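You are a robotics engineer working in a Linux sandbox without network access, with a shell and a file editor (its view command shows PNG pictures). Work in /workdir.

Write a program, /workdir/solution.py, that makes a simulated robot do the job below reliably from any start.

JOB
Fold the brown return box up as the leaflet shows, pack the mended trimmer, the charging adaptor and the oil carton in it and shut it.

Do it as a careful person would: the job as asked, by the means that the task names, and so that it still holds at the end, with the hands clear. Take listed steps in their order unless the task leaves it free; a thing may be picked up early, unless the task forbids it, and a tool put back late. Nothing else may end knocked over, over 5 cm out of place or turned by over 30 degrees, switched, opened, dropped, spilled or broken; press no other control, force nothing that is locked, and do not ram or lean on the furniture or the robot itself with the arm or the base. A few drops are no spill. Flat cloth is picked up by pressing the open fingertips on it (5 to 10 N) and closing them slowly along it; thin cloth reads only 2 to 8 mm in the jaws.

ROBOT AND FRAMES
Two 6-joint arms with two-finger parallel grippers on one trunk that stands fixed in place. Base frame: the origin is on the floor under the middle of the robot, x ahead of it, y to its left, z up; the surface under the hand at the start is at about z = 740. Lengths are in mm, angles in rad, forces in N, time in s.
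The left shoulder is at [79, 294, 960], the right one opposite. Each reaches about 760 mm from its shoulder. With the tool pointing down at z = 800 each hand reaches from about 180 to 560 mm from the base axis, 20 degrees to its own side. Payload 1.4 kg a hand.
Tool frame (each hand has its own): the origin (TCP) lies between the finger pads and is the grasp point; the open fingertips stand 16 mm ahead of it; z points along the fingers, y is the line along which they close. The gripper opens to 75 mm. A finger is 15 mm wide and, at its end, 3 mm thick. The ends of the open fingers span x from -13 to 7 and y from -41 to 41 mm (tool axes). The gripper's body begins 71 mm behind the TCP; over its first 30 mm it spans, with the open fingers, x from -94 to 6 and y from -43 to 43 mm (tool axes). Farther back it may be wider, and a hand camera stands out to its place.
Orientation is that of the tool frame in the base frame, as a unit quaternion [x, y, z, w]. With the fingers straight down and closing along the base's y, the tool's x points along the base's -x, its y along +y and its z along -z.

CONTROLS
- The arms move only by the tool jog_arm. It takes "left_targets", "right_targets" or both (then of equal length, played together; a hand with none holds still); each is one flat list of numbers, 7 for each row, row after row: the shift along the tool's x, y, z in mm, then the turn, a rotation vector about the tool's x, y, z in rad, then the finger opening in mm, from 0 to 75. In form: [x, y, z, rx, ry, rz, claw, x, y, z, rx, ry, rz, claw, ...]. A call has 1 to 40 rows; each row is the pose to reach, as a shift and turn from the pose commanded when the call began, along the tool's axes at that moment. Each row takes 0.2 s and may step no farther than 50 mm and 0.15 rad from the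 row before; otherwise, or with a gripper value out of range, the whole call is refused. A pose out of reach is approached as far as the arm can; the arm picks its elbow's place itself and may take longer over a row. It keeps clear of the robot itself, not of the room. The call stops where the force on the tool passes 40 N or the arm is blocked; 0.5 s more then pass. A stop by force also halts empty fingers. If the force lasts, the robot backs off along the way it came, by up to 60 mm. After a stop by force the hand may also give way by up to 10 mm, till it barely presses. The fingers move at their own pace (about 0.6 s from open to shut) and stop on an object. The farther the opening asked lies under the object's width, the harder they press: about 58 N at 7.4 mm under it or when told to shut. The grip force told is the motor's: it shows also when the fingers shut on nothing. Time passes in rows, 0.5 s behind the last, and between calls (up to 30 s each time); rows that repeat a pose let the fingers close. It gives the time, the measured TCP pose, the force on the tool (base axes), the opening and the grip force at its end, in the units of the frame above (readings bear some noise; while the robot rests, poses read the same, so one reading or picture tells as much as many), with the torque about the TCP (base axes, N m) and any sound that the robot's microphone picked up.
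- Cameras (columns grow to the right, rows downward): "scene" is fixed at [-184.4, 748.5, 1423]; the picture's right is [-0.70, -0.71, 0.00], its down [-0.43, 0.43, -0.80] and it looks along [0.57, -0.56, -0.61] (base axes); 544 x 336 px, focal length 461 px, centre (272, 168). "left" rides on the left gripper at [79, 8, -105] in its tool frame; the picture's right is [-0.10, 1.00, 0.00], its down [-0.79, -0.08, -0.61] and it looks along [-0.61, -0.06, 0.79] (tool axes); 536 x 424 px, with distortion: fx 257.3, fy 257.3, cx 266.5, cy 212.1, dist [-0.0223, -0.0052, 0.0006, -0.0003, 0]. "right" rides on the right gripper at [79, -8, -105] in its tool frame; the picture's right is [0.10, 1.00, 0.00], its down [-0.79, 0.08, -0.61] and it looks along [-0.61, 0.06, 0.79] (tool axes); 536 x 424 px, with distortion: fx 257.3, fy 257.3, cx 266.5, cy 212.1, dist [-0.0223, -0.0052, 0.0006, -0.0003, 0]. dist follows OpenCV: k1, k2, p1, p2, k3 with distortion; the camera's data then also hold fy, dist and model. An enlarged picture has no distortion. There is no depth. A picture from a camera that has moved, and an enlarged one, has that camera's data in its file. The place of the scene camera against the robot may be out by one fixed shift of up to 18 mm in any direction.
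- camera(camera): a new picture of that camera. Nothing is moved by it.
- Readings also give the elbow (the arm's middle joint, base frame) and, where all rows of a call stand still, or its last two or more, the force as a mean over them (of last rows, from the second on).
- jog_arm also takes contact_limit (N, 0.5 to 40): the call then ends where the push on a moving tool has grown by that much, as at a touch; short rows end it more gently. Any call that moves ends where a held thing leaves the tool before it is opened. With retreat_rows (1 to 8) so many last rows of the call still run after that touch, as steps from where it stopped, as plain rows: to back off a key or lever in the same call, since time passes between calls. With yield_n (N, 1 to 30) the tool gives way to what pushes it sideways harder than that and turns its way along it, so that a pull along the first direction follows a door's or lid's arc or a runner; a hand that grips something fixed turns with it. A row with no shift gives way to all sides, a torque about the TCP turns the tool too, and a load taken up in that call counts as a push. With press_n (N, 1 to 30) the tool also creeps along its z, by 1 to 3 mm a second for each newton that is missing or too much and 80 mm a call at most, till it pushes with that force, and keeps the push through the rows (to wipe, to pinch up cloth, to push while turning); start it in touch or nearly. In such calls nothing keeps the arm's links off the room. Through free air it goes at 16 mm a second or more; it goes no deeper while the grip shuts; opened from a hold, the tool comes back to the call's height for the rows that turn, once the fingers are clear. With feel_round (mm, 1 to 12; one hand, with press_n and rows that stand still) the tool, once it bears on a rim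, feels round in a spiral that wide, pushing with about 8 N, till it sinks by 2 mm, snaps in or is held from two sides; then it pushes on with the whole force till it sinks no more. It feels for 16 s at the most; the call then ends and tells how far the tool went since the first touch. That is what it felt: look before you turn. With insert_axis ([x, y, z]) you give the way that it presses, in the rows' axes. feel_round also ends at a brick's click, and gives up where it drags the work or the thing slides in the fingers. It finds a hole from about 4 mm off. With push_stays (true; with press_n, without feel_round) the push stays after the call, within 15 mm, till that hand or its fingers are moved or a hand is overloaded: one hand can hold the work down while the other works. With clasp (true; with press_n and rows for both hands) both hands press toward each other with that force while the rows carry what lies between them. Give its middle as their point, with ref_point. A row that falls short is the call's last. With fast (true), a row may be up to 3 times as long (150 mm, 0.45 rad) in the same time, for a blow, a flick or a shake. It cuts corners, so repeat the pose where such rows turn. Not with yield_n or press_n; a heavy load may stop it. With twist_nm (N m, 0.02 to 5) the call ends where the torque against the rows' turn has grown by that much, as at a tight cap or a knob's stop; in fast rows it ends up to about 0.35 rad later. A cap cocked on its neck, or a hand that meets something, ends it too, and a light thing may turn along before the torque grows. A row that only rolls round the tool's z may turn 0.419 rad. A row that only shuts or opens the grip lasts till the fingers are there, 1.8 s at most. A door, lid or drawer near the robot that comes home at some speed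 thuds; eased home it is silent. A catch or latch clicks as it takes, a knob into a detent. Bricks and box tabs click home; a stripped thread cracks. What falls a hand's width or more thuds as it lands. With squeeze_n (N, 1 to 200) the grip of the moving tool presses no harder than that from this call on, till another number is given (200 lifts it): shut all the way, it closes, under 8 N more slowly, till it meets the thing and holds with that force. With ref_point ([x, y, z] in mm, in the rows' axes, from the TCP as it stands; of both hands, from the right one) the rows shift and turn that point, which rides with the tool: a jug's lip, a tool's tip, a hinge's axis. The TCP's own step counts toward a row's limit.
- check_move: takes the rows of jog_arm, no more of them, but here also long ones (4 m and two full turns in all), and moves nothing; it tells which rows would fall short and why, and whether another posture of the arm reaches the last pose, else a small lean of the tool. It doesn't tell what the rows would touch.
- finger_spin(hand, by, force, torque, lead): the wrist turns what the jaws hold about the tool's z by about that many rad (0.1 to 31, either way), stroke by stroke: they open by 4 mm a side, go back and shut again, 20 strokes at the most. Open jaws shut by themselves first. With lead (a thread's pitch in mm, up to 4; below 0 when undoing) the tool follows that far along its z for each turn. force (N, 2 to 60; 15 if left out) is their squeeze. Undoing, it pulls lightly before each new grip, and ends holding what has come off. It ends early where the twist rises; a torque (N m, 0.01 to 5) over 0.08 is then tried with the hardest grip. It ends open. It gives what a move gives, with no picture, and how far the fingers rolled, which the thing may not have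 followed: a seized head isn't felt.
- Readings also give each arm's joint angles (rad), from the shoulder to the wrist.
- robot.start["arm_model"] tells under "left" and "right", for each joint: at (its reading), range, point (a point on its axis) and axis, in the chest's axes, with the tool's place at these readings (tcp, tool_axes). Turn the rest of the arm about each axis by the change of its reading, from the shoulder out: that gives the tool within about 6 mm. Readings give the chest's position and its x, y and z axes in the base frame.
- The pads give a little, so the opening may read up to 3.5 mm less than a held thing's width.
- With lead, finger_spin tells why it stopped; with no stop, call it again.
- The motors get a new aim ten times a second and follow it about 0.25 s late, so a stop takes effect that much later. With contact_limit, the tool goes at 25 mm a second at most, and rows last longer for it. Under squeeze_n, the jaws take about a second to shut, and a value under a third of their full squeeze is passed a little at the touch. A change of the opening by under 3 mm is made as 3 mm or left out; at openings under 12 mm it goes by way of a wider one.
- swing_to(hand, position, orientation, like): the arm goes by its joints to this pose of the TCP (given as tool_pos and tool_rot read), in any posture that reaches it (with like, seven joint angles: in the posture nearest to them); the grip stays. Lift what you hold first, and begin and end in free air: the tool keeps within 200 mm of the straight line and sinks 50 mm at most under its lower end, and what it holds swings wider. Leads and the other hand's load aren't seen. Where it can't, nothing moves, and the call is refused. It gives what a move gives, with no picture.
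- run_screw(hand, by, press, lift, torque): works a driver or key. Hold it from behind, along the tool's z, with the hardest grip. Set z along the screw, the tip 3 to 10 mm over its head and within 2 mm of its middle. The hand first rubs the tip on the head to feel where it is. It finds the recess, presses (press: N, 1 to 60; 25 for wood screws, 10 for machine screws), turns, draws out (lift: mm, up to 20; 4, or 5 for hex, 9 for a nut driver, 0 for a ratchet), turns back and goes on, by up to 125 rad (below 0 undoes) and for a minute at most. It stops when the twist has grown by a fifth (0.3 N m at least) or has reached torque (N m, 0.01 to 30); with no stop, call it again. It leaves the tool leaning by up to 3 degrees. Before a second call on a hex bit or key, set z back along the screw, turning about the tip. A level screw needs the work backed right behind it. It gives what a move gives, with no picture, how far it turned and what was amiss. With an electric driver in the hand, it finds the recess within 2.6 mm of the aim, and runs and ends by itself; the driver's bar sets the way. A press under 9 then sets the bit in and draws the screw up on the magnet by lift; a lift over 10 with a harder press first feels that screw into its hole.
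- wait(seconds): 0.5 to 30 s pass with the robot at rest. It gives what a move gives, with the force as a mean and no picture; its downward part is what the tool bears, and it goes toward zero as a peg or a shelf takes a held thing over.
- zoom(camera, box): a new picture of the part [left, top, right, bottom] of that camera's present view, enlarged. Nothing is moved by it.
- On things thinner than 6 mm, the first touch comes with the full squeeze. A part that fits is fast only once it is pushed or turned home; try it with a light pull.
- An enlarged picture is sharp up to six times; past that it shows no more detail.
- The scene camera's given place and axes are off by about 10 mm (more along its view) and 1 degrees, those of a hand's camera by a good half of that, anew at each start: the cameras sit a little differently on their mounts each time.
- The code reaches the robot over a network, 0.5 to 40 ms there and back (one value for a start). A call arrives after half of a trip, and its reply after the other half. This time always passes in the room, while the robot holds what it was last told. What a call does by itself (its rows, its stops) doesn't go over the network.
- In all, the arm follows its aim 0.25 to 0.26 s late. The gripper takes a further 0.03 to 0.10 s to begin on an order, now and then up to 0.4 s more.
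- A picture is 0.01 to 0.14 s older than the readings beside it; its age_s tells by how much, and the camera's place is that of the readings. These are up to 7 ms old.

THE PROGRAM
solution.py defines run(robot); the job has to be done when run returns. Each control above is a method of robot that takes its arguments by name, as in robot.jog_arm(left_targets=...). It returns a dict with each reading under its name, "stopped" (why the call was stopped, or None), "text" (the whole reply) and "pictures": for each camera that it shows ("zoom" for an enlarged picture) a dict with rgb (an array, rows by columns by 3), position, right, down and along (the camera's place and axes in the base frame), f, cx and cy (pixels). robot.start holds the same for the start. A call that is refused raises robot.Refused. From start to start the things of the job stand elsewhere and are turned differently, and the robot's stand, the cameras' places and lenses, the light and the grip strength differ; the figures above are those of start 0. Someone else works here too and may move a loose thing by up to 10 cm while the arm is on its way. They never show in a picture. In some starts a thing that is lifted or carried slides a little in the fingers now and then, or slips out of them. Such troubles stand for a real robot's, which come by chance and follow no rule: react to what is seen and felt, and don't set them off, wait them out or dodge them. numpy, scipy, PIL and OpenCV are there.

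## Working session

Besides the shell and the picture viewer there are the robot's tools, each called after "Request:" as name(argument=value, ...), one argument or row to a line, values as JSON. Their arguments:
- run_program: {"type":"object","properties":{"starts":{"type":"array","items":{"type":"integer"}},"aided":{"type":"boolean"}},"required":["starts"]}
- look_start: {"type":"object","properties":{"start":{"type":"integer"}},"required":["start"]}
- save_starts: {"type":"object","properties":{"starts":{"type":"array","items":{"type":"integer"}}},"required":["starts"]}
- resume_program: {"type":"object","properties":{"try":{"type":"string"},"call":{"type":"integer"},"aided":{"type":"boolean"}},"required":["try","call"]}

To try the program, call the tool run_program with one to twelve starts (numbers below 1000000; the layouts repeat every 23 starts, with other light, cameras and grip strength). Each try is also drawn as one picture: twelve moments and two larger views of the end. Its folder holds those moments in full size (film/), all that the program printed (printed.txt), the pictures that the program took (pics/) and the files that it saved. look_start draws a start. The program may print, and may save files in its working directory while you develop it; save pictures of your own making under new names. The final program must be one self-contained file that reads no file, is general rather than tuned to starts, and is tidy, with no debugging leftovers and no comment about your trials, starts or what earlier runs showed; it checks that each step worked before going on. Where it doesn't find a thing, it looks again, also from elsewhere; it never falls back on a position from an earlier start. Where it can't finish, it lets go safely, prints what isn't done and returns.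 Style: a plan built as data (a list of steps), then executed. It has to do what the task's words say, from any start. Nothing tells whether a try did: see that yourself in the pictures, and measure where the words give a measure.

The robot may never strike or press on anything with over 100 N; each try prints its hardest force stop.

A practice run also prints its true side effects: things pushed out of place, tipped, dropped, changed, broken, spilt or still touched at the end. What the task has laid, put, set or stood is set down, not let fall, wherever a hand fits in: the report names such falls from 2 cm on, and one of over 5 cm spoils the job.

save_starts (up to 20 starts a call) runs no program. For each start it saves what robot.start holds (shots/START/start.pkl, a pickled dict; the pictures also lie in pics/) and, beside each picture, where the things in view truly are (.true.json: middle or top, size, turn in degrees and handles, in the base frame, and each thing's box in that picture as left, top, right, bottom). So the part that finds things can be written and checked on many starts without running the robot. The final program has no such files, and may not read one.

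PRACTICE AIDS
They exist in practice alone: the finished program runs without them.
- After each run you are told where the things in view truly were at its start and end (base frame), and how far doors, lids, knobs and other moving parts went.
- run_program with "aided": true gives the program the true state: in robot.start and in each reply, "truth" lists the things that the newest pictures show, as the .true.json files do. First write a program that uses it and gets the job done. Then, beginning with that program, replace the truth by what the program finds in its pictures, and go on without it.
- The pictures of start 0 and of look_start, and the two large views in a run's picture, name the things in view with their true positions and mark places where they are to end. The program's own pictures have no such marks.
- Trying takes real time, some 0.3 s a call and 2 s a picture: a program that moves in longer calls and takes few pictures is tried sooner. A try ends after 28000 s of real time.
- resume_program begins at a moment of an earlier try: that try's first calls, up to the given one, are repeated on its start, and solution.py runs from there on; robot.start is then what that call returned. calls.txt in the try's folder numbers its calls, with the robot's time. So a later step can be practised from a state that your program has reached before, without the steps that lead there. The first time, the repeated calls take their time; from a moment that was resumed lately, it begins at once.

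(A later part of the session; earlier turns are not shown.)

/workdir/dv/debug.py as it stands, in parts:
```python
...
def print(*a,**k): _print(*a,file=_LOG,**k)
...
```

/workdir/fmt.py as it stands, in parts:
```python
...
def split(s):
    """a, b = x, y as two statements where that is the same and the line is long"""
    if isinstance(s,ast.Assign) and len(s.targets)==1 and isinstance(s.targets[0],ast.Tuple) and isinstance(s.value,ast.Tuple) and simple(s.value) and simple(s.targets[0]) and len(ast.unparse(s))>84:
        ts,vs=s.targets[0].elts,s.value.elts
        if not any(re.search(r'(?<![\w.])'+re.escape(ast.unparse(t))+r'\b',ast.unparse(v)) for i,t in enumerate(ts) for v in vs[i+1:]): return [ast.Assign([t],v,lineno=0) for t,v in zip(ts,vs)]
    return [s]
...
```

```bash
cd /workdir; cat src/e_move.py src/h_run.py src/d_survey.py
```

```text
SECTION('Holding and sliding the box')
HOME=np.array([412,135,0.])
WALL_PLACE=np.array([392,150,14.])
PACKING=np.array([412,105,4.])
def press_force(lean,most=17.):
    """The hardest push on the table that a hand leaning this much can make without sliding."""
    return min(most,6.8/sin(max(lean,1)))
def holds(points,press=15.,height=CARD+.4,yaws=range(-150,181,30),width=75.):
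    """Options for holding the blank down at one of these points with the open fingertips."""
    options=[]
    for hand,(i,point),yaw,lean in product(HANDS,enumerate(points),yaws,(0,20,-20,36,-36)):
        at=(lowest(lean),0,16); way=Way(placed([*point,height],rz(yaw)@DOWN@ry(-lean),at),width,-UP*press_force(abs(lean),press),at)
        options.append(Option(hand,[way,way.raised(85)],i*.7+abs(lean)*.12,(point,yaw,lean)))
    return options
def hold_down(cell,hand,way):
    cell.go(hand,way.raised(8),step=30); cell.move(hand,way.raised(0),way,step=8,rest=1)
def let_up(cell,hand,way):
    cell.move(hand,way.raised(0),step=15); cell.go(hand,way.raised(85))
def near(a,b,mm,degrees):
    d=place_of(inv(a)@b); return np.hypot(*d[:2])<mm and abs(d[2])<degrees
def partway(start,goal,part): return on_table(*place_of(start)*(1-part)+place_of(goal)*part)
def plan_slide(cell,goal,both):
    """The holds for drawing the box to the goal: one on the lid and one near the front, or a single one."""
    D=inv(cell.box())@goal; points=cell.obstacles()
    def arrived(hold,above): return [hold._replace(T=D@hold.T,force=hold.force+capped(xf(D,hold.point())-hold.point(),2.5)),above._replace(T=D@above.T)]
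    def drawn(options,*hands):
        ratings=[rating for hand in hands for rating in cell.ranked([o for o in options if o.hand==hand],points,40)]
        return [o._replace(ways=o.ways+arrived(*o.ways),cost=o.cost+max(18-room,0)*.7) for room,_,o in ratings]
    if both:
        floor=[(0,-115),(-55,-115),(0,-35),(-45,-35),(0,0)][0 if cell.angles['front']<8 else 2:]; front=holds([(0,-83),(-40,-83)],9,55,(90,-90)) if cell.angles['top']>=70 else holds(floor,10,width=20.)
        choice=cell.choose(drawn(front,'right'),drawn(holds([(0,230),(-40,230),(0,180)],9),'left'),NAMES,NAMES); return choice.spare,choice[:2]
    parked=[o for o in cell.parked() if cell.rate(o,np.r_[points,cell.supposing(place_of(goal)).obstacles()]).room>0]
    choice=cell.choose(drawn(holds([(0,50),(0,10),(-40,30)]*(not cell.packed)+[(0,175)],10),*HANDS),parked,NAMES); return choice.spare,choice[:2]
def draw(cell,grips,goal):
    """Presses the fingertips on the card and draws it to the goal."""
    start=cell.box(); drawn,pushes={},{}
    for hand,way in grips.items(): hold_down(cell,hand,way)
    for hand,way in grips.items():
        drawn[hand]=way.moved(-cell.lag(hand,way)*(1,1,0)); pushes[hand]=capped((xf(inv(start)@goal,way.point())-way.point())*.2,2.)
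    travel=max(np.linalg.norm(xf(inv(start)@goal,way.point())-way.point()) for way in grips.values()); end=min(1.1+6/travel,1.6)
    for part in (.4,.8,1,1,1):
        now=partway(start,goal,part*end); ways={hand:way._replace(T=inv(start)@now@way.T,force=way.force+pushes[hand]) for hand,way in drawn.items()}
        moved=cell.play({hand:[(cell.command(hand,way),way.width)] for hand,way in ways.items()},step=12,swivel=3,rest=1); lags={hand:cell.lag(hand,way)*(1,1,0) for hand,way in ways.items()}
        if not moved or part==1 and np.linalg.norm(list(lags.values()),axis=1).max()<4: break
        pushes={hand:capped(pushes[hand]+cell.strain(hand,way,lags[hand])*(1,1,0),6.) for hand,way in ways.items()}
    for rise in (0,85):
        ends={hand:way.moved(-lags[hand]).raised(rise) for hand,way in ways.items()}; cell.play({hand:[(cell.command(hand,way),way.width)] for hand,way in ends.items()},step=20+rise/4)
    cell.tracker.set_box(shifted(partway(start,goal,part),-start[:3,:3]@np.mean(list(lags.values()),0)),10,6)
def slide(cell,goal):
    """Slides the box over the table. It takes both hands to turn it."""
    for _ in range(5):
        start=cell.box(); straight=pose(goal[:3,3],start[:3,:3]); plans=[]
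        if near(start,goal,9,3): return
        way=place_of(inv(start)@goal); most=1/np.ceil(max(np.hypot(*way[:2])/135,abs(way[2])/34))
        stops=[(goal,most,True),(goal,most/2,True)]+[(straight,part,False) for part in (1,.5,.25) if not near(start,straight,9/part,1)]
        for end,part,both in stops:
            stop=partway(start,end,part); plan=attempt(plan_slide,cell,stop,both) if both or can_slide(cell,stop,10) else None
            if plan: plans.append((*plan,stop))
            if plan and plan[0]>0: break
        if not plans: return
        _,options,stop=max(plans,key=lambda plan:plan[0]); grips={o.hand:o.ways[0] for o in options if o.grip}
        cell.travel({o.hand:o.ways[bool(o.grip)].opened(75) for o in options}); cell.locate(options[0].hand)
        if near(cell.box(),start,20,6): draw(cell,grips,stop); cell.wait(.5); cell.locate(options[0].hand)
def clearance(cell,T):
    """The room between the box, if it lay at T, and the loose things and the leaflet."""
    card=xf(T,card_points(cell.angles,above=-9)); things=[item_points(name,spot) for name,spot in cell.items.items()]
    return min([cell.before_leaflet(card).min()+12]+[cdist(card[:,:2],points[:,:2]).min() for points in things])
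def can_slide(cell,goal,spare=22.):
    least=min(clearance(cell,cell.box())-1,14)
    if xf(goal,lattice((-76,76),(-80,80),[0]))[:,0].min()<cell.table_edge or xf(goal,220*EV)[0]<cell.table_edge+40 or clearance(cell,goal)<spare: return False
    return all(clearance(cell,partway(cell.box(),goal,part))>least for part in (.1,.25,.5,.75))
def attempt(plan,*arguments):
    try: return plan(*arguments)
    except Trouble: return None
def merit(choices): return min(min(c.spare,8)-c.work.cost-c.helper.cost for c in choices) if choices else -np.inf
def best_place(cell,plan,good,home):
    """The merit of the best place for the box that it can be slid to, and that place. Places near home come first."""
    now=place_of(cell.box()); home=np.r_[np.clip(home[0],cell.table_edge+100,np.inf),home[1:]]; scale=np.array([1,1.5,.3])
    places=home+lattice(range(-120,121,20),range(-90,91,30),range(-24,33,8)); tried=[]; best=(-np.inf,None)
    order=np.linalg.norm((places-home)/scale,axis=1)+.25*np.linalg.norm((places-now)/scale,axis=1)
    for place in places[np.argsort(order)]:
        if len(tried)>=30 or best[0]>=good+3-len(tried)/4: break
        if any(np.linalg.norm((place-other)/scale)<15+1.2*len(tried) for other in tried) or not can_slide(cell,on_table(*place)): continue
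        tried.append(place); value=merit(attempt(plan,cell.supposing(place)))
        if value>best[0]: best=value,on_table(*place)
    return best
def arrange(cell,plan,good=-4.,home=HOME):
    """Makes a plan, after sliding the box and clearing things away if the arms have too little room."""
    for turn in range(5):
        choices=attempt(plan,cell)
        if merit(choices)>=good-2*turn: break
        value,goal=best_place(cell,plan,good,home); in_way=max(cell.items,key=lambda name:cell.items[name][1,3],default=None)
        if max(value,merit(choices))<good-3 and in_way and cell.items[in_way][1,3]>-190:
            bare=cell.supposing(place_of(cell.box())); bare.items={}
            if best_place(bare,plan,good,home)[0]>max(value,merit(choices))+3:
                set_aside(cell,in_way); continue
        if goal is None or value<merit(choices)+2 or near(cell.box(),goal,9,3): break
        slide(cell,goal)
    else: choices=attempt(plan,cell)
    if not choices: raise Trouble('the arms find no room for it')
    return choices
SECTION('Carrying the things')
def grasps(cell,name,goals):
    """Options for taking a thing by its sides and setting it down at one of the (pose in the box frame, cost) goals."""
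    T=inv(cell.box())@cell.items[name]; options=[]
    length,width,_=ITEMS[name].size; off=min(length/4,18); variants=[(roll,0) for roll in (0,9,-9,18,-18)]+[(0,off),(0,-off)]
    for hand,flip,tilt,(roll,along),(goal,cost) in product(HANDS,(0,180),range(-42,43,7),variants,goals):
        G=pose([along,0,5+16*cos(tilt)],rz(flip)@DOWN@ry(tilt))
        pick=Way(T@shifted(about(12*UP,rx(roll))@G,UP*30*sin(abs(roll))),width+30); put=Way(goal@G,width+10)
        options.append(Option(hand,[pick,put,pick.raised(80),put.raised(80)],abs(tilt)*.2+abs(roll)*.8+bool(along)*6+cost,(goal,flip,tilt,roll,along)))
    return options
def plan_carry(cell,name,goals):
    options=grasps(cell,name,goals); points=cell.obstacles([name]); picks={}
    for option in options:
        key=option.hand,option.grip[1:]
        if key not in picks: picks[key]=cell.rate(option._replace(ways=option.ways[::2]),points).room>-8
    return [cell.choose([o for o in options if picks[o.hand,o.grip[1:]]],skip=[name])]
def holding(cell,hand,name):
    _,width,height=ITEMS[name].size; return min(width,height)-5<cell.width(hand)<width+4
def take(cell,name,choice):
    """Goes to a thing, aims anew and grips it. False if it has moved so far that a new plan is needed."""
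    hand,(pick,_,over,_)=choice.work[:2]; planned=cell.items[name]; grip=inv(planned)@cell.box()@pick.T
    ways={hand:over.opened(75),OTHER[hand]:choice.helper.ways[0]}; cell.travel(ways)
    for first in (True,False):
        T,quality=cell.spot(cell.view(hand),cell.camera(hand),name)
        if quality>FOUND-.15: cell.items[name]=T
        elif first: find(cell,name); cell.travel(ways)
        T=cell.items[name]; T=cell.items[name]=T@pose([0,0,0],rz(180*(abs(place_of(inv(planned)@T)[2])>90)))
        if not near(planned,T,25,12): return False
        pick=pick._replace(T=inv(cell.box())@T@grip); offset=cell.settle(hand,pick.raised(38).opened(75),1.5)
    pick=pick.moved(offset); cell.move(hand,pick.raised(36),pick,step=10,rest=1)
    if cell.lag(hand,pick.moved(-offset))[2]>-8: cell.move(hand,pick.opened(0),rest=6,squeeze_n=24)
    if holding(cell,hand,name): return True
    cell.back_off(hand); find(cell,name); return False
def carry(cell,name,choice,height):
    """Takes a thing to its goal at this height and sets it down. False if it did not get there."""
    if not take(cell,name,choice): return False
    hand=choice.work.hand; goal=choice.work.grip[0]; put=choice.work.ways[1].opened(0); lifted=cell.here(hand).opened(0).raised(height)
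    start=cell.items.pop(name)
    try:
        cell.move(hand,lifted,step=15,rest=1)
        if holding(cell,hand,name): cell.travel({hand:put.raised(height)},step=25)
        if holding(cell,hand,name): cell.look(hand)
        if holding(cell,hand,name): put=put.moved(cell.settle(hand,put.raised(height),1.5))
        arrived=holding(cell,hand,name)
        if arrived: cell.move(hand,put.raised(6),step=12); cell.move(hand,put.raised(-2),step=4,rest=2)
    except Trouble:
        arrived=False
        if holding(cell,hand,name): cell.move(hand,lifted,lifted.raised(-height-2),step=12,rest=2)
    below=cell.true(hand)[:3,3]; cell.items[name]=cell.box()@goal if arrived else on_table(*below[:2],place_of(start)[2])
    if arrived: cell.move(hand,put.raised(-1).opened(choice.work.ways[1].width),rest=3); cell.go(hand,choice.work.ways[3],step=20)
    else: cell.back_off(hand)
    T,quality=cell.spot(cell.view(hand),cell.camera(hand),name)
    if quality>FOUND-.15: cell.items[name]=T
    elif not arrived: find(cell,name)
    return arrived
def set_aside(cell,name):
    """Puts a thing on a free part of the table that is out of the box's way and within easy reach."""
    for _ in range(4):
        others=np.r_[cell.things([name]),xf(cell.box(),card_points(cell.angles,above=-9))]; goals=[]; now=cell.items[name]
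        for x,y,yaw in product(range(290,541,50),(-220,-280,-340),(0,35,-35,70,-70)):
            T=on_table(x,y,place_of(now)[2]+yaw); points=item_points(name,T); room=cdist(points[:,:2],others[:,:2]).min()
            if room>35 and cell.bears(points-[20,30,0]).all() and cell.before_leaflet(points).min()>20:
                goals.append((inv(cell.box())@T,max(60-room,0)*.2+np.linalg.norm((T-now)[:3,3])*.01+abs(x-420)*.015+abs(yaw)*.01))
        choice,=plan_carry(cell,name,sorted(goals,key=lambda goal:goal[1])[:24])
        if carry(cell,name,choice,38): return
    raise Trouble('the %s cannot be moved'%name)
def in_box(cell,name):
    points=item_corners(name,inv(cell.box())@cell.items[name]); return (np.abs(points[:,:2])<(104,88)).all()
def pack(cell,name):
    """Lays a thing in its place in the box."""
    goals=[(pose([ITEMS[name].slot,2,CARD],rz(yaw)),0.) for yaw in (90,-90)]
    def plan(cell): return plan_carry(cell,name,goals)
    if name in cell.packed: return
    if name not in cell.items: find(cell,name)
    set_down=False
    for count in range(7):
        choices=None if in_box(cell,name) and (set_down or count>4) else attempt(plan,cell)
        if in_box(cell,name) and not choices:
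            cell.packed[name]=shifted(inv(cell.box())@cell.items.pop(name),UP*CARD); return
        if merit(choices)<-6 and not in_box(cell,name):
            if merit(choices)<-8 and best_place(cell,plan,-4,PACKING)[0]<-8: set_aside(cell,name)
            choices=arrange(cell,plan,-6,PACKING)
        set_down=carry(cell,name,*choices,72)
    raise Trouble('the %s is not in the box'%name)
SECTION('The job')
PATIENCE=2600.
Step=namedtuple('Step','words action arguments')
PLAN=[Step('find the blank and the things to pack',survey,()),
    Step('fold both sides up',fold_sides,()),
    *[Step('turn the %s in'%ear,fold_ear,(ear,)) for ear in EARS],
    Step('crease the inner wall',crease_inner_wall,()),
    Step('crease the front wall',fold_up,('front',13)),
    Step('fold the front wall up and over the ears',lock_front_wall,()),
    *[Step('fold the %s up'%wing,fold_wing,(wing,)) for wing in WINGS],
    Step('fold the flap up',fold_up,('flap',52)),
    *[Step('pack the %s'%name,pack,(name,)) for name in ('oil carton','trimmer','adaptor')],
    Step('check the wings',check_wings,()),
    Step('raise the lid',lift_lid,()),
    Step('shut the lid',shut_lid,())]
def stand_clear(cell):
    """Lets go and takes both hands away from the box."""
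    for hand in HANDS*3:
        if cell.is_low(hand):
            attempt(cell.back_off,hand)
            if cell.is_crowded() and not cell.is_low(OTHER[hand]): attempt(cell.give_room,OTHER[hand])
    ways={hand:cell.parking(hand) for hand in HANDS if not cell.is_low(hand)}
    if ways: attempt(cell.travel,ways)
def perform(cell,step,tries=4):
    """Does a step, going on from the box's present state after any trouble. False if it cannot be done."""
    for _ in range(tries):
        try:
            step.action(cell,*step.arguments); return True
        except Exception as trouble:
            report(step,trouble); stand_clear(cell); attempt(cell.locate,'left')
        if cell.reply['time']>PATIENCE: break
    return False
def report(step,trouble): print('Trouble while trying to %s: %s.'%(step.words,trouble))
def run(robot):
    cell=Cell(robot); left=list(PLAN)
    while left and perform(cell,left[0]): left.pop(0)
    stand_clear(cell); print('Not done: %s.'%'; '.join(step.words for step in left) if left else 'The box is packed and shut.')
SECTION('Finding the things')
SURVEY=((300,195,1000,0),(410,170,1010,24),(265,150,975,-7),(350,260,1030,12),(330,120,1000,6))
FOUND=.62
def map_table(cell,shots):
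    """Takes the table top, its near edge and the leaflet from the pictures. False while they do not show the leaflet."""
    top=np.zeros_like(cell.table); edges=[]; feet=[foot for foot in (find_leaflet(*shot) for shot in shots) if foot is not None]
    for view,camera in shots:
        shown,table,card=from_above(view,camera,view.table,view.card>.5); green=cv2.morphologyEx((shown&table).astype(np.uint8),cv2.MORPH_OPEN,np.ones((5,5),np.uint8))>0
        top|=green; first=green.argmax(0); columns=np.arange(len(first))
        edges+=list(TABLE_X[first[green.any(0)&(first>3)&shown[first-4,columns]&~card[first-2,columns]&(np.abs(TABLE_Y-50)<300)]])
    if not feet or not top.any(): return False
    start,end=min(feet,key=lambda foot:foot[1,1]-foot[0,1]); back=np.r_[unit(end-start)[::-1]*[1,-1]*.5,1]
    cell.leaflet=np.array([(*point,TABLE)+back*height for point in np.linspace(start,end,25) for height in range(0,271,18)])
    nearest=TABLE_X[top.any(1).argmax()]; edges=[x for x in edges if x<nearest+35]; cell.table_edge=np.median(edges) if len(edges)>25 else nearest
    cell.table=cv2.fillConvexPoly(top.astype(np.uint8),cv2.convexHull(np.argwhere(top)[:,::-1]),1)>0
    return True
def survey(cell):
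    """Finds the blank, the table top, the leaflet and the things to pack."""
    shots=[]; mapped=False
    for count,(x,y,z,tilt) in enumerate(SURVEY,1):
        attempt(cell.travel,{hand:Way(inv(cell.box())@pose([x,side*y,z],DOWN@ry(-tilt)),75) for hand,side in zip(HANDS,(1,-1))})
        for hand in HANDS:
            if not shots: cell.tracker.set_box(on_table(420,130,15),15,3)
            if cell.look(hand,far=not shots): shots.append((cell.views[hand],cell.camera(hand)))
        mapped=count>1 and map_table(cell,shots)
        if mapped:
            found={name:max((cell.spot(*shot,name) for shot in shots),key=lambda fit:fit[1]) for name in ITEMS}
            cell.items={name:T for name,(T,quality) in found.items() if quality>FOUND}
            if len(cell.items)==len(ITEMS) and len(cell.mounts)==2 and (cell.table_edge>220 or count>2): return
    if not mapped: raise Trouble('the %s is not to be seen'%('leaflet' if shots else 'blank'))
def find(cell,name):
    """Looks for a thing where it was last seen, then over the rest of the table."""
    last=[cell.items.pop(name)[:3,3]] if name in cell.items else []
    for point in last+[cell.box()[:3,3]]+[(x,y,TABLE) for y in (-170,-330,0) for x in (cell.table_edge+110,cell.table_edge+290)]:
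        try: choice=cell.choose([o for hand in HANDS for o in cell.viewpoints(hand,xf(inv(cell.box()),point))])
        except Trouble: continue
        hand=choice.work.hand; cell.travel({hand:choice.work.ways[0],OTHER[hand]:choice.helper.ways[0]}); cell.look(hand)
        T,quality=cell.spot(cell.views[hand],cell.camera(hand),name)
        if quality>FOUND:
            cell.items[name]=T; return
    raise Trouble('the %s is not to be seen'%name)
```

```bash
cd /workdir; cat dv/debug.py; cat r.sh b.sh lg.sh; ls runs | tail -12; grep -n "MARK" runs/078_60/log.txt runs/077_25/log.txt | tail -40
```

```text
import pickle,threading,os,_thread,sys,time,traceback
_LOG=open('log.txt','w',buffering=1); _print=print; _REC=open('looks.pkl','wb')
def print(*a,**k): _print(*a,file=_LOG,**k)
np.set_printoptions(precision=0,suppress=True,linewidth=200)
def watchdog(sec):
    def bark(): print('WATCHDOG'); _thread.interrupt_main()
    for t in (threading.Timer(sec,bark),threading.Timer(sec+20,lambda:os._exit(1))): t.daemon=True; t.start()
SHORT={'left side':'near','right side':'far','left front ear':'near front ear','right front ear':'far front ear','left back ear':'near back ear','right back ear':'far back ear',
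       'front wall':'front','wall top':'top','inner wall':'inner','back wall':'back','lid':'lid','lid flap':'flap','left lid wing':'near wing','right lid wing':'far wing'}
TN={'trimmer':'mended trimmer','adaptor':'charging adaptor','oil carton':'oil carton'}
def abbr(k): return ''.join(w[0] for w in k.split()) if ' ' in k else k
def caller(*skip):
    f=sys._getframe(2)
    while f.f_code.co_name in ('play','move','go','look','locate','overlook','measure','<lambda>','view','spot')+skip: f=f.f_back
    return f.f_code.co_name
TCAM=None; HELP=False; CHUNK=False; TRACE=(); FIRST=0; LAST=99; LIMIT=3000
class Tap:
    def __init__(s,robot,cell): s.r,s.c,s.start,s.Refused=robot,cell,robot.start,robot.Refused; s.pics=0
    def __getattr__(s,k): return getattr(s.r,k)
    def camera(s,**k):
        r=s.r.camera(**k); s.pics+=1; s.c.truth(r); return r
class Dev(Cell):
    def __init__(s,robot): s.T={}; s.seen={}; s.told={}; s.known={}; Cell.__init__(s,Tap(robot,s))
    def state(s): return {**{k:v for k,v in s.__dict__.items() if k not in('robot','views','tracker','reply')},'tracker':s.tracker.__dict__,'reply':{k:v for k,v in s.reply.items() if k not in('pictures','truth','text','arm_model')}}
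    def truth(s,r):
        s.seen={}
        if 'truth' not in r: return
        t=r['truth']; t=t['things'] if isinstance(t,dict) else t; T={x['name'].replace('brown return box','').strip():x for x in t}; s.T.update(T); s.now=T
        s.seen={SHORT.get(k,k):x['now'] for k,x in T.items() if 'now' in x}; s.known.update(s.seen)
    def changed(s,least=2.5):
        new={k:a for k,a in s.seen.items() if abs(a-s.told.get(k,0))>least}; s.told.update(new); return ' '.join(f'{abbr(k)}={a:.0f}' for k,a in new.items())
    def peek(s,note='',cam='scene'): s.robot.camera(camera=cam); print('   peek',note,s.changed(1.5))
    def sight(s,*a,**k):
        r=Cell.sight(s,*a,**k); s.fits.append('%d/%.2f'%(r[1].good,r[1].share)); return r
    def look(s,hand,folds=None,far=False,held=False):
        before=copy.deepcopy(s.state()); s.fits=[]; ok=Cell.look(s,hand,folds,far,held); who=caller(); out=''
        pickle.dump(dict(state=before,hand=hand,folds=folds,far=far,held=held,pic=s.robot.pics,seen=s.seen,known=dict(s.known),box=s.T.get(''),who=who),_REC); _REC.flush()
        if not ok: out+=' FAILED'
        elif s.seen:
            b=s.T['']; e=place_of(s.box())-[*b['centre'][:2],b['yaw']]; e[2]=(e[2]+90)%180-90
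            if np.hypot(*e[:2])>12 or abs(e[2])>3: out+=' BOXERR %s'%e
        for n in (folds or ()) if ok else ():
            out+=' %s %.0f'%(abbr(n),s.angles[n])
            if n in s.seen:
                e=s.angles[n]-s.seen[n]; s.told[n]=s.seen[n]; out+='(%.0f)'%s.seen[n] if abs(e)>1.5 else ''
                if abs(e)>5:
                    out+='BAD'
                    if HELP: s.angles[n]=s.seen[n]
        off=' '.join('%s!%.0f/%.0f'%(abbr(n),s.angles[n],a) for n,a in s.seen.items() if abs(a-s.angles[n])>7 and abs(a-s.told.get(n,0))>2.5); s.changed()
        if out or off or len(s.fits)>2: print('  #%d %s %s%s %s'%(s.robot.pics,who,hand[0],out,off),*(s.fits if len(s.fits)>2 or not ok else ()))
        return ok
    def spot(s,view,camera,name):
        T,q=Cell.spot(s,view,camera,name); who=caller()
        if who not in('survey','<genexpr>'):
            pickle.dump(dict(state=s.state(),item=name,camera=camera,pic=s.robot.pics,true=s.T.get(TN[name]),who=who),_REC); _REC.flush(); t=s.T.get(TN[name]); e=''
            if t and T is not None: e=place_of(inv(on_table(*t['centre'][:2],t['yaw']))@T); e[2]=(e[2]+90)%180-90
            print('  #%d %s spot %.2f'%(s.robot.pics,who,q),e,'' if not t else 'z%.0f'%(t['centre'][2]-TABLE))
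        return T,q
    def play(s,goals,**k):
        who=caller('follow','settle'); n=len(next(iter(goals.values())))
        if n>8 and who=='fold_ear': s.ears+=1
        if CHUNK and len(goals)==1 and n>8 and (who=='lift_lid' and 'rest' in k and k['rest']>5 or who=='fold_ear' and s.ears>1):
            (h,g),=goals.items(); out=[]
            for i in range(0,n,4):
                ok=Cell.play(s,{h:g[i:i+4]},**{**k,'rest':k.get('rest',0) if i+4>=n else 0}); s.robot.camera(camera='scene' if who=='lift_lid' else h)
                out.append('%s|%s z%.0f'%((s.box()[:3,:3].T@(g[min(i+3,n-1)][0]-s.reading(h))[:3,3]),s.changed(1.5),s.T['']['centre'][2]-741))
                if not ok: break
            print('    >',who,*out); return ok
        ok=Cell.play(s,goals,**k); bad=[l[l.find('row'):][:200] if 'meet' in l else l[:90] for l in s.reply['text'].split('\n') if 'heard' in l or 'reach' in l or 'short' in l]
        if not ok or bad: print('  STOP' if not ok else '  NOTE',caller(),'t%.0f'%s.reply['time'],(s.reply['stopped'] or '')[:75],*bad)
        return ok
    def move(s,h,*ways,**k):
        ok=Cell.move(s,h,*ways,**k); who=caller('follow','settle'); w=ways[-1]
        if who in TRACE:
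            s.robot.camera(camera=TCAM or h); b=s.T['']; d=place_of(inv(s.box())@on_table(*b['centre'][:2],b['yaw']))
            print('  >',h[0],w.point(),'lag',s.lag(h,w),'P',w.force,'w%.0f/%.0f'%(s.width(h),w.width),'box',d[:2],'z%.0f'%(b['centre'][2]-741),s.changed(1.5))
        return ok
    def mark(s,name):
        s.ears=0; s.wait(.5); pickle.dump(s.state(),open(f'state_{name}.pkl','wb')); return s.reply['time']
_slide,_arrange,_aside,_take=slide,arrange,set_aside,take
_draw=draw; _report=report
def report(step,t):
    _report(step,t)
    if not isinstance(t,Trouble): print('Error',traceback.format_exc()[-700:])
def draw(c,grips,goal):
    a=place_of(c.box()); _draw(c,grips,goal); c.robot.camera(camera='scene'); b=c.T.get('',{'centre':[0,0],'yaw':0}); print('   drew',len(grips),a,place_of(goal),'est',place_of(c.box()),'true',np.r_[b['centre'][:2],b['yaw']])
def slide(c,goal): a=place_of(c.box()); _slide(c,goal); print('  slid',a,'>',place_of(goal),place_of(c.box()))
def set_aside(c,n): print('  aside',n); _aside(c,n)
def take(c,n,ch): r=_take(c,n,ch); print('  take',r,'w%.1f'%c.width(ch.work.hand)); return r
def brief(g): return ','.join('%.0f'%x if np.ndim(x)==0 else '(%s)'%brief(x) for x in g if np.ndim(x)<2) if g is not None else '-'
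def arrange(c,*a,**k):
    r=_arrange(c,*a,**k); print('  plan',place_of(c.box()),*['%s[%s|%s]%.0f'%(x.work.hand[0],brief(x.work.grip),brief(x.helper.grip),x.spare) for x in r]); return r
def run(robot):
    watchdog(LIMIT); c=Dev(robot); t0=time.time()
    global FIRST
    if 'STATES' in globals():
        FIRST,state=STATES[min(STATES,key=lambda t:abs(t-robot.start['time']))]
        if isinstance(state,dict): c.angles.update(state); stand_clear(c); survey(c)
        else: d=pickle.loads(state); c.tracker.__dict__.update(d.pop('tracker')); d.pop('reply'); c.__dict__.update(d)
    if 'setup' in globals(): setup(c)
    try:
        for i,step in enumerate(PLAN):
            if i<FIRST or i>LAST: continue
            print('MARK %d %.1f %s [%.0fs]'%(i,c.mark(i),step.words,time.time()-t0))
            if not perform(c,step): print('GAVE UP'); break
            if i==0: print('  edge',c.table_edge,'foot',c.leaflet[[0,-16],:2].ravel(),*[(n[0],place_of(T)) for n,T in c.items.items()],list(c.mounts))
        print('MARK %d %.1f end [%.0fs]'%(min(LAST+1,len(PLAN)),c.mark(min(LAST+1,len(PLAN))),time.time()-t0)); stand_clear(c)
    except Exception: print(traceback.format_exc()[-900:])
#!/bin/bash
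# r.sh 'settings' RUN:MARK[:FIRST] ... : build with saved states
cd /workdir; s="$1"; shift
python3 - "$@" <<'P'
import sys,glob,re
S={}
for a in sys.argv[1:]:
    run,mark,*first=a.split(':'); d=glob.glob('runs/'+run.replace('_','_start'))[0]; t=float(re.search(r'MARK %s ([\d.]+)'%mark,open(d+'/log.txt').read()).group(1))
    S[t]=(int((first or [mark])[0]),open(f'{d}/state_{mark}.pkl','rb').read() if len(first)<2 else eval(first[1]))
    print(d,[l.split()[:2] for l in open(d+'/calls.txt') if l.split()[-1]=='wait' and t-.75<float(l.split()[1])<t+.2])
open('dv/_state.py','w').write('STATES='+repr(S)+'\n')
P
./b.sh "$s" dv/_state.py
#!/bin/bash
# b.sh 'python settings' : dev build
cd /workdir; (echo 'def SECTION(s): pass'; cat src/*.py dv/debug.py; echo "$1"; [ -n "$2" ] && cat $2) > solution.py; python3 -m py_compile solution.py
#!/bin/bash
# notable lines
for d in "$@"; do echo "== $d"; grep -E "MARK|STOP|Trouble|BAD|FAILED|BOXERR|slid|aside|GAVE|Error|File|WATCH|!" runs/${d/_/_start}/log.txt | sed -E 's/Trouble while trying to [^:]*:/TROUBLE/; s/^MARK ([0-9]+) ([0-9]+)\.[0-9].*/M\1@\2/; s/\.( |\])/\1/g; s/ +/ /g' | cut -c1-130 | tr '\n' ';' | fold -w 4000; echo; done
074_start35
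074_start43
075_start28
076_start28
077_start25
077_start30
077_start37
077_start39
078_start51
078_start54
078_start60
078_start62grep: runs/078_60/log.txt: No such file or directory
grep: runs/077_25/log.txt: No such file or directory
```

```bash
cd /workdir; n=$(grep -n "MARK 17" runs/078_60/log.txt | head -1 | cut -d: -f1); sed -n "$n,$((n+75))p" runs/078_60/log.txt | cut -c1-230
```

```text
grep: runs/078_60/log.txt: No such file or directory
sed: -e expression #1, char 1: unknown command: ','
```

```bash
cd /workdir; f=runs/078_start60/log.txt; grep MARK $f | tail -4; n=$(grep -n "MARK 16" $f | head -1 | cut -d: -f1); sed -n "$n,$((n+28))p" $f | cut -c1-200; f=runs/077_start25/log.txt; grep MARK $f | tail -4; n=$(grep -n "MARK 16" $f | head -1 | cut -d: -f1); sed -n "$n,$((n+40))p" $f | cut -c1-200; ls runs/078_start60 runs/078_start60/film; head -3 runs/078_start60/calls.txt
```

```text
MARK 14 1377.6 pack the adaptor [1305s]
MARK 15 1410.8 check the wings [1335s]
MARK 16 1474.3 raise the lid [1402s]
MARK 17 1520.2 shut the lid [1450s]
MARK 16 1474.3 raise the lid [1402s]
  plan [429.  83.  -9.] l[1,-1,235,40|(-60,4),90,36]21 r[-30,1,0,27|-]25 l[0,0,48,24|0,1,0]25
  #136 lift_lid l  68/0.61 67/0.61 68/0.61
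  #137 lift_lid l back 19  228/0.61 231/0.65 232/0.65 231/0.65 288/0.60
MARK 17 1520.2 shut the lid [1450s]
  #138 shut_lid r  285/0.62 285/0.62 286/0.62
  #139 tuck r lid 56(54) 
  #140 shut_lid r lid 10(51)BAD back 82(53)BAD flap!69/57
Trouble while trying to shut the lid: the lid does not stay shut.
  #142 shut_lid r  259/0.55 254/0.56 250/0.55
  #143 tuck r lid 48(57)BAD back!89/81 fbe!88/120 fw!93/100
  #144 shut_lid r lid 33(56)BAD back 87(66)BAD flap!55/81 57/0.35 120/0.88 258/0.62
Trouble while trying to shut the lid: the lid does not stay shut.
  #147 tuck r FAILED lid!57/66 30/0.22
  #148 tuck r lid 56(66)BAD  35/0.27 98/0.83 183/0.69
  #149 shut_lid r lid 12(53)BAD back 86(54)BAD flap!55/64
Trouble while trying to shut the lid: the lid does not stay shut.
  #150 attempt l  142/0.56 141/0.55 141/0.55
  #152 tuck r FAILED back!89/70 nbe!85/107 inner!102/79 top!78/40 21/0.08
  #153 tuck r FAILED  21/0.09 31/0.13 0/0.00
WATCHDOG
  #154 shut_lid r FAILED lid!90/52 inner!102/70 top!78/36 flap!55/79 back!88/51 front!90/41 near!89/77 29/0.14 31/0.17 60/0.39
MARK 14 1399.7 pack the adaptor [1152s]
MARK 15 1464.5 raise the lid [1207s]
MARK 16 1525.0 shut the lid [1258s]
MARK 17 1776.9 end [1473s]
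MARK 16 1525.0 shut the lid [1258s]
  #146 tuck r lid 55(54) 
  #147 shut_lid r lid 15(54)BAD back 88(57)BAD flap!70/48
Trouble while trying to shut the lid: the lid does not stay shut.
  #148 attempt l back!88/52 77/0.65 81/0.69 82/0.69
  #150 tuck r FAILED back!89/76 nbe!88/131 fbe!91/132 10/0.07
  #151 shut_lid r lid 19(52)BAD back 79(51)BAD  35/0.18 131/0.89 259/0.59
Trouble while trying to shut the lid: the lid does not stay shut.
  #152 attempt l  73/0.62 72/0.60 72/0.61
  #153 shut_lid r  269/0.60 270/0.60 272/0.61
  #154 tuck r FAILED fbe!91/109 39/0.22
  #155 shut_lid r lid 96(92) back 84(88) flap!70/88 77/0.35 193/0.88 334/0.85
MARK 17 1776.9 end [1473s]
runs/078_start60:
calls.txt
film
film.png
log.txt
looks.pkl
pics
printed.txt
solution.py
state_0.pkl
state_1.pkl
state_10.pkl
state_11.pkl
state_12.pkl
state_13.pkl
state_14.pkl
state_15.pkl
state_16.pkl
state_17.pkl
state_2.pkl
state_3.pkl
state_4.pkl
state_5.pkl
state_6.pkl
state_7.pkl
state_8.pkl
state_9.pkl

runs/078_start60/film:
00_0s.png
01_49s.png
02_121s.png
03_203s.png
04_316s.png
05_568s.png
06_704s.png
07_954s.png
08_1136s.png
09_1342s.png
10_1714s.png
11_1876s.png
1 1.0 s wait
2 3.0 s jog_arm
3 3.0 s camera
```

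```bash
cd /workdir; for s in 54 62; do f=runs/078_start$s/log.txt; a=$(grep -n "MARK 1 " $f | head -1 | cut -d: -f1);  b=$(grep -n "MARK 6 " $f | head -1 | cut -d: -f1); sed -n "$a,${b}p" $f | grep -v drew | cut -c1-150 | tr '\n' ';' | sed 's/  */ /g'; echo; echo; done
```

```text
MARK 1 11.0 fold both sides up [14s]; #9 slide r BOXERR [-3. 12. 1.] ; slid [471. 95. -1.] > [452. 135. -16.] [455. 136. -15.]; plan [455. 136. -15.] l[0,1,-12,35|-]10; #12 roll_up l near 14 ; #14 roll_up l near 25(28) ; #16 roll_up l near 67(66) ; #18 press_over l near 75(73) ; #19 land l 101/0.59 101/0.59 101/0.59; STOP press_over t167 left hand out of reach, approached as far as the arm can: row 21 (row 21: joint 4 at its e; STOP press_over t168 left hand out of reach, approached as far as the arm can: row 1 (row 1: joint 4 at its end; STOP back_off t169 stopped in row 2 (left hand): the force on the tool passed its limit at 40 left hand out of reach, approached as far as the arm ; STOP back_off t170 left hand out of reach, approached as far as the arm can: row 1 (row 1: joint 4 at its end; STOP back_off t171 left hand out of reach, approached as far as the arm can: row 1 (row 1: joint 4 at its end; #20 press_over l near 76 26/0.12 95/0.75 125/0.71; slid [484. 111. -15.] > [452. 135. -8.] [460. 132. -11.]; plan [460. 132. -11.] l[0,1,-12,35|-]11; #24 __init__ l near 75 54/0.51 88/0.91 112/0.88; #25 land l FAILED 69/0.50 68/0.49 68/0.49; STOP press_over t231 left hand out of reach, approached as far as the arm can: row 26 (row 26: joint 4 at its e; #26 press_over l near 78 33/0.19 100/0.77 134/0.66; slid [480. 114. -11.] > [452. 135. -8.] [453. 135. -9.]; plan [453. 135. -9.] l[30,1,0,35|-]8; #30 __init__ l near 78(76) ; #31 land l FAILED 70/0.49 61/0.48 43/0.40; STOP press_over t305 stopped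 in row 7 (left hand): the force on the tool passed its limit at 40 ; STOP back_off t307 left hand out of reach, approached as far as the arm can: row 1 (row 1: joint 4 at its end; STOP back_off t308 left hand out of reach, approached as far as the arm can: row 1 (row 1: joint 4 at its end; #32 press_over l near 80 22/0.21 70/0.99 151/0.99; #33 slide r BOXERR [-10. 10. 1.] ; slid [485. 117. -10.] > [452. 135. -8.] [458. 133. -10.]; plan [458. 133. -10.] l[0,1,-12,35|-]12; #36 __init__ l near 81 ; slid [457. 129. -10.] > [412. 135. 0.] [419. 134. -3.]; plan [419. 134. -3.] l[60,-1,0,44|-]13; STOP land t427 left hand out of reach, approached as far as the arm can: row 1 (row 1: joint 4 at its end; STOP land t428 left hand out of reach, approached as far as the arm can: row 1 (row 1: joint 4 at its end;Trouble while trying to fold both sides up: the left hand is held up.; STOP back_off t428 left hand out of reach, approached as far as the arm can: row 1 (row 1: joint 4 at its end; STOP back_off t430 left hand out of reach, approached as far as the arm can: row 1 (row 1: joint 4 at its end; plan [418. 132. -3.] l[60,-1,0,44|-]14; #50 roll_up l far 18(21) ; #52 roll_up l far 30(33) ; #54 roll_up l far 72 ; #56 press_over l far 80 ; STOP press_over t566 stopped in row 30 (left hand): the arm was blocked (hand on something outsi; #58 press_over l far 81 21/0.08 131/0.83 188/0.84;MARK 2 572.9 turn the far back ear in [498s]; plan [395. 129. -1.] l[-1,12,0,8|(0,-115),-60,0]25; #61 fold_ear l fbe 23 ; #62 fold_ear l far 80 fbe 21 ; #63 fold_ear l fbe 34(32) ; #64 fold_ear l far 80 fbe 34(32) ; #65 fold_ear l fbe 57(55) ;Trouble while trying to turn the far back ear in: the far back ear does not stay in.; plan [389. 131. 0.] l[-1,12,0,8|(0,-115),-60,0]25; #69 fold_ear l fbe 44(43)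 ; #70 fold_ear l far 80 fbe 45(43) ; #71 fold_ear l fbe 64(63) ; #72 fold_ear l FAILED fbe!64/114 far!80/67 3/0.01 34/0.20 35/0.20; #73 fold_ear l FAILED fbe!64/80 23/0.08 37/0.18 36/0.20;Trouble while trying to turn the far back ear in: the box is not to be seen.; #74 attempt l BOXERR [-7. 11. 1.] ; plan [399. 134. -5.] l[-1,0,0,8|(0,-165),-60,0]25; #75 fold_ear r far!80/72; #77 fold_ear l FAILED fbe!64/128 48/0.32 28/0.24 20/0.12; #78 fold_ear l fbe 77(80) ; #79 fold_ear l fbe 10(130)BAD far!80/66 37/0.12 116/0.80 122/0.80; #80 fold_ear l far 79(66)BAD fbe 9(129)BAD ; STOP fold_ear t776 left hand out of reach, approached as far as the arm can: row 3 (row 3: joint 4 at its end; #81 fold_ear l fbe 97(94) ;MARK 3 797.9 turn the near back ear in [719s]; plan [416. 121. -12.] l[1,0,0,8|(40,-115),150,0]25; #83 fold_ear l 125/0.60 126/0.60 122/0.58; #84 fold_ear l nbe 86(83) 113/0.61 115/0.62 115/0.62 126/0.57;MARK 4 834.2 turn the far front ear in [756s]; plan [420. 124. -12.] r[-1,-34,0,9|(-40,115),60,0]25; #87 fold_ear r ffe 85(87) ;MARK 5 863.0 turn the near front ear in [786s]; slid [418. 125. -12.] > [412. 135. 0.] [411. 135. -1.]; plan [411. 135. -1.] r[1,-34,0,8|(40,115),90,0]25; #96 fold_ear r nfe 87 ;MARK 6 945.1 crease the inner wall [861s];

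MARK 1 8.6 fold both sides up [11s]; slid [491. 85. 7.] > [490. 195. -24.] [489. 197. -23.]; plan [489. 197. -23.] l[30,-1,-12,35|-]17; STOP roll t96 stopped in row 3 (left hand): the held thing left the tool; the commanded p; #13 roll_up l near 5 ; #15 roll_up l near 19 ; #17 roll_up l near 27 ; #19 roll_up l near 37 ; #21 roll_up l FAILED near!37/65 8/0.09 24/0.20 23/0.19; #22 roll_up l near 66 69/0.35 152/0.83 204/0.81; #23 land l 49/0.59 41/0.54 39/0.49; #24 press_over l near 78(75) ; #25 land l FAILED 54/0.48 39/0.42 38/0.39; #26 press_over l FAILED 47/0.31 42/0.43 44/0.40; #27 press_over l near 81(80) 87/0.35 154/0.80 198/0.74; slid [522. 191. -19.] > [470. 135. 24.] [470. 133. 23.]; slid [470. 133. 23.] > [510. 135. 0.] [509. 137. 2.]; plan [509. 137. 2.] l[0,1,-12,35|-]12; #46 __init__ l near 80 ; slid [508. 135. 2.] > [430. 135. 0.] [430. 136. 1.]; plan [430. 136. 1.] l[60,-1,0,44|-]10; #52 roll_up l far 10(8) ; #54 roll_up l far 23(25) ; #56 roll_up l far 32(35) ; #58 roll_up l far 71 ; #59 land l 81/0.66 80/0.66 78/0.61; #60 press_over l far 81(79) ;MARK 2 613.0 turn the far back ear in [565s]; plan [437. 132. 2.] l[-1,12,10,7|(-40,-115),-30,0]25; #63 fold_ear l fbe 6 10/0.12 43/0.61 43/0.61 67/0.75; #64 fold_ear l far 79 fbe 7 45/0.75 46/0.76 19/0.24 111/0.91; #65 fold_ear l fbe 8 5/0.07 92/0.93 110/0.92; #66 fold_ear l far 79 fbe 9 45/0.73 45/0.73 20/0.16 104/0.90; #67 fold_ear l fbe 10(8) 12/0.16 93/0.96 100/0.89; #68 fold_ear l far 79 fbe 10(8) 44/0.73 44/0.73 44/0.73 100/0.89;Trouble while trying to turn the far back ear in: the far back ear does not stay in.; plan [399. 140. 18.] l[-1,24,0,9|(0,-165),-90,0]25; #72 fold_ear l fbe 90 ;MARK 3 728.0 turn the near back ear in [684s]; slid [401. 139. 18.] > [430. 135. 0.] [427. 134. 3.]; plan [427. 134. 3.] l[1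,12,0,8|(0,-115),-60,0]25; #78 fold_ear l nbe 89(86) ;MARK 4 789.7 turn the far front ear in [752s]; slid [428. 133. 3.] > [430. 135. -8.] [429. 137. -5.]; plan [429. 137. -5.] r[-1,-34,10,9|(-40,115),60,0]25; #84 fold_ear r ffe 89 ;MARK 5 860.4 turn the near front ear in [825s]; plan [430. 136. -6.] r[1,-34,0,8|(0,115),90,0]24; #87 fold_ear r nfe 85 ;MARK 6 889.2 crease the inner wall [854s];
```

```bash
cd /workdir; ls runs/078_start60/pics | tail -42 | tr '\n' ' '; awk '$2>1519 && $2<1620' runs/078_start60/calls.txt | tr '\n' ';' | sed 's/ s / /g; s/jog_arm/j/g'; echo;  awk '$2>1524 && $2<1620' runs/077_start25/calls.txt | tr '\n' ';' | sed 's/ s / /g; s/jog_arm/j/g'; sed -n 1,60p src/a_geo.py | cut -c1-220
```

```text
838_right.json 838_right.png 842_right.json 842_right.png 850_right.json 850_right.png 859_right.json 859_right.png 862_right.json 862_right.png 865_right.json 865_right.png 872_right.json 872_right.png 880_right.json 880_right.png 884_left.json 884_left.png 886_right.json 886_right.png 898_scene.json 898_scene.png 900_right.json 900_right.png 902_right.json 902_right.png 913_scene.json 913_scene.png 915_right.json 915_right.png 918_left.json 918_left.png 921_right.json 921_right.png 924_left.json 924_left.png 938_left.json 938_left.png 941_right.json 941_right.png 974_right.json 974_right.png 882 1520.2 wait;883 1523.5 j;884 1523.6 camera;885 1525.7 j;886 1526.7 j;887 1527.6 j;888 1528.6 j;889 1531.7 j;890 1535.2 j;891 1537.0 j;892 1538.0 j;893 1539.3 j;894 1540.3 j;895 1542.4 j;896 1544.3 j;897 1546.3 j;898 1547.8 j;899 1549.2 j;900 1550.1 j;901 1551.3 j;902 1552.2 j;903 1553.3 j;904 1554.3 j;905 1555.2 j;906 1556.2 j;907 1557.7 j;908 1558.7 j;909 1559.6 j;910 1560.8 j;911 1562.1 j;912 1563.0 j;913 1564.2 j;914 1565.5 j;915 1566.8 j;916 1566.9 camera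;917 1568.5 j;918 1569.5 j;919 1570.8 j;920 1571.7 j;921 1572.9 j;922 1573.8 j;923 1574.8 j;924 1575.9 j;925 1576.8 j;926 1577.8 j;927 1578.7 j;928 1579.9 j;929 1580.8 j;930 1581.8 j;931 1583.1 j;932 1584.3 j;933 1585.2 j;934 1586.1 j;935 1587.1 j;936 1588.0 j;937 1589.8 j;938 1590.7 j;939 1591.6 j;940 1593.0 j;941 1594.1 j;942 1595.3 j;943 1596.4 j;944 1599.5 j;945 1601.2 j;946 1604.7 wait;947 1604.8 camera;948 1609.2 j;949 1609.2 camera;950 1612.4 j;951 1612.5 camera;952 1614.9 j;953 1615.8 j;954 1616.8 j;955 1619.9 j;
932 1525.0 wait;933 1528.1 j;934 1528.1 camera;935 1530.5 j;936 1531.4 j;937 1532.3 j;938 1533.2 j;939 1536.5 j;940 1540.2 j;941 1541.9 j;942 1542.8 j;943 1544.3 j;944 1545.3 j;945 1547.4 j;946 1549.3 j;947 1551.2 j;948 1552.7 j;949 1553.9 j;950 1554.8 j;951 1555.9 j;952 1556.8 j;953 1558.0 j;954 1558.9 j;955 1559.8 j;956 1561.3 j;957 1562.2 j;958 1563.4 j;959 1564.7 j;960 1565.6 j;961 1566.7 j;962 1568.1 j;963 1569.4 j;964 1569.4 camera;965 1570.9 j;966 1571.8 j;967 1573.2 j;968 1574.1 j;969 1575.0 j;970 1576.1 j;971 1577.1 j;972 1578.0 j;973 1579.1 j;974 1580.2 j;975 1581.1 j;976 1582.3 j;977 1583.2 j;978 1584.3 j;979 1585.2 j;980 1586.1 j;981 1587.1 j;982 1588.0 j;983 1589.9 j;984 1590.8 j;985 1591.8 j;986 1593.1 j;987 1594.0 j;988 1594.9 j;989 1596.0 j;990 1599.0 j;991 1600.5 j;992 1604.0 wait;993 1604.0 camera;994 1607.7 j;995 1607.7 camera;996 1611.6 j;997 1611.6 camera;998 1613.3 j;999 1614.2 j;1000 1617.6 j;"""Folds the return box up, packs the three things in it and shuts it.

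Lengths are in mm, forces in N and angles in degrees unless a name says otherwise. The box frame has its origin on the
table under the middle of the base panel, u (x) towards the far side wall and v (y) towards the lid. A fold angle is 0
when the panel lies flat and 90 when it stands square.
"""
import copy
import re
from collections import namedtuple
from itertools import product
import cv2
import numpy as np
from scipy.spatial.distance import cdist
from scipy.spatial.transform import Rotation
SECTION('Geometry')
EU,EV,UP=np.eye(3)
DOWN=np.diag([-1.,1,-1])
TABLE=740.
CARD=2.6
def sin(degrees): return np.sin(np.radians(degrees))
def cos(degrees): return np.cos(np.radians(degrees))
def unit(v):
    v=np.asarray(v,float); return v/np.linalg.norm(v,axis=-1,keepdims=True)
def capped(v,most): return v*most/max(most,np.linalg.norm(v))
def turn(vector):
    """The rotation matrix of a rotation vector in degrees."""
    return cv2.Rodrigues(np.radians(np.asarray(vector,float)))[0]
def rx(degrees): return turn(EU*degrees)
def ry(degrees): return turn(EV*degrees)
def rz(degrees): return turn(UP*degrees)
def pose(position,R=np.eye(3)):
    T=np.eye(4); T[:3,:3]=R; T[:3,3]=position; return T
def inv(T): return pose(-T[:3,:3].T@T[:3,3],T[:3,:3].T)
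def xf(T,points): return np.asarray(points,float)@T[:3,:3].T+T[:3,3]
def twist(T):
    """A pose as a shift and a rotation vector."""
    return np.r_[T[:3,3],Rotation.from_matrix(T[:3,:3]).as_rotvec(degrees=True)]
def untwist(x): return pose(x[:3],turn(x[3:6]))
def shifted(T,d): return pose(T[:3,3]+d,T[:3,:3])
def between(A,B,t): return A@untwist(twist(inv(A)@B)*t)
def about(point,R): return pose(point-R@point,R)
def on_table(x,y,yaw): return pose([x,y,TABLE],rz(yaw))
def place_of(T):
    """The x, y and yaw of a pose."""
    return np.array([T[0,3],T[1,3],np.degrees(np.arctan2(T[1,0]-T[0,1],T[0,0]+T[1,1]))])
def frame(z,y):
    z=unit(z); y=unit(y-z*(z@y)); return np.c_[np.cross(y,z),y,z]
def lattice(*axes): return np.array(list(product(*axes)),float)
def inside(polygon,points):
    a,b,q=polygon[None],np.roll(polygon,-1,0)[None],points[:,None]; crosses=(a[...,1]>q[...,1])!=(b[...,1]>q[...,1])
    x=a[...,0]+(q[...,1]-a[...,1])*(b[...,0]-a[...,0])/np.where(crosses,b[...,1]-a[...,1],1)
    return (crosses&(q[...,0]<x)).sum(1)%2==1
class Trouble(Exception):
    """A step did not go as it should."""
SECTION('The blank and the things to pack')
Panel=namedtuple('Panel','parent pivot axis outline')
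def make_panels():
    def mirrored(*half): return np.array([*half,*[(-u,v) for u,v in half[::-1]]],float)
    panels={'base':Panel(None,None,None,mirrored((101.5,-86.7),(101.5,86.7))),
        'front':Panel('base',-86.7*EV,-EU,mirrored((102.1,-137.7),(102.1,-86.7))),
```

```bash
cd /workdir; python3 -c "
from PIL import Image
fs=['runs/078_start60/pics/'+n for n in ('913_scene.png','915_right.png')]
import glob,os
def by(d,k): 
    return sorted(glob.glob(d+'/pics/*.png'),key=lambda f:int(os.path.basename(f).split('_')[0]))
a=by('runs/078_start60',0); b=by('runs/077_start25',0)
print([os.path.basename(f) for f in a[-24:]]); print([os.path.basename(f) for f in b[-20:]])
"; sed -n 60,85p src/a_geo.py | cut -c1-220
```

```text
['913_scene.png', '915_right.png', '918_left.png', '921_right.png', '924_left.png', '938_left.png', '941_right.png', '974_right.png', '1005_right.png', '1007_left.png', '1009_right.png', '1042_right.png', '1075_right.png', '1077_left.png', '1079_right.png', '1113_right.png', '1114_right.png', '1145_right.png', '1147_left.png', '1149_right.png', '1183_right.png', '1184_right.png', '1217_right.png', '1219_right.png']
['933_right.png', '941_right.png', '950_right.png', '953_right.png', '965_scene.png', '967_right.png', '969_right.png', '972_left.png', '986_left.png', '989_right.png', '1020_right.png', '1049_right.png', '1051_left.png', '1053_right.png', '1084_right.png', '1119_right.png', '1121_left.png', '1123_right.png', '1157_right.png', '1186_right.png']
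        'front':Panel('base',-86.7*EV,-EU,mirrored((102.1,-137.7),(102.1,-86.7))),
        'top':Panel('front',-137.7*EV,-EU,mirrored((99.1,-144.4),(99.1,-137.7))),
        'inner':Panel('top',-144.4*EV,-EU,mirrored((39.8,-193.2),(40.8,-196.1),(70.7,-196.1),(71.7,-193.2),(96.4,-193.2),(99.1,-144.4))),
        'back':Panel('base',86.7*EV,EU,mirrored((101.5,86.7),(101.5,137.6))),
        'lid':Panel('back',137.6*EV,EU,mirrored((98.2,137.6),(98.2,301))),
        'flap':Panel('lid',301*EV,EU,mirrored((92.2,301),(80.4,343.3)))}
    wall=[(101.5,-83.2),(153,-83.2),(153,83.2),(101.5,83.2)]
    front_ear=[(105.6,-142.9),(141.2,-142.9),(151.1,-122.7),(151.1,-83.2),(105.6,-83.2)]
    back_ear=[(105.6,83.2),(151.1,83.2),(151.1,121.4),(141.2,141.6),(105.6,141.6)]
    wing=[(98.2,144),(110.6,149.1),(121,159),(131.3,174.5),(140,191.8),(140,277.5),(98.2,294.2)]
    for side,sign in (('near',-1),('far',1)):
        for name,parent,pivot,axis,outline in ((side,'base',sign*101.5*EU,-sign*EV,wall),(side+' front ear',side,-83.2*EV,-EU,front_ear),(side+' back ear',side,83.2*EV,EU,back_ear),(side+' wing','lid',sign*97.5*EU,-sign*
            panels[name]=Panel(parent,pivot,axis,(np.array(outline)*[sign,1])[::sign])
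    return panels
PANELS=make_panels()
NAMES=list(PANELS)
WINGS=('far wing','near wing')
EARS=('far back ear','near back ear','far front ear','near front ear')
SLOTS=[np.array([(a,-82.5),(a,-77),(b,-77),(b,-82.5)]) for a,b in ((38,74.1),(-74.1,-38))]
def family(name):
    """A panel and all that hang on it."""
    return [name]+[n for child,panel in PANELS.items() if panel.parent==name for n in family(child)]
def panel_poses(angles):
    poses={'base':pose(UP*CARD/2)}
    for name in NAMES[1:]:
        panel=PANELS[name]; poses[name]=poses[panel.parent]@about(panel.pivot,turn(panel.axis*angles.get(name,0.)))
```

```bash
cd /workdir; python3 -c "
from PIL import Image
fs=['runs/078_start60/pics/%s.png'%n for n in ('974_right','1005_right','1007_left')]+['runs/077_start25/pics/%s.png'%n for n in ('1020_right','1049_right','1051_left')]
o=Image.new('RGB',(536*3,424*2))
for i,f in enumerate(fs): o.paste(Image.open(f),(536*(i%3),424*(i//3)))
o.save('tmp/i.png')
"
```

```text
(no output)
```

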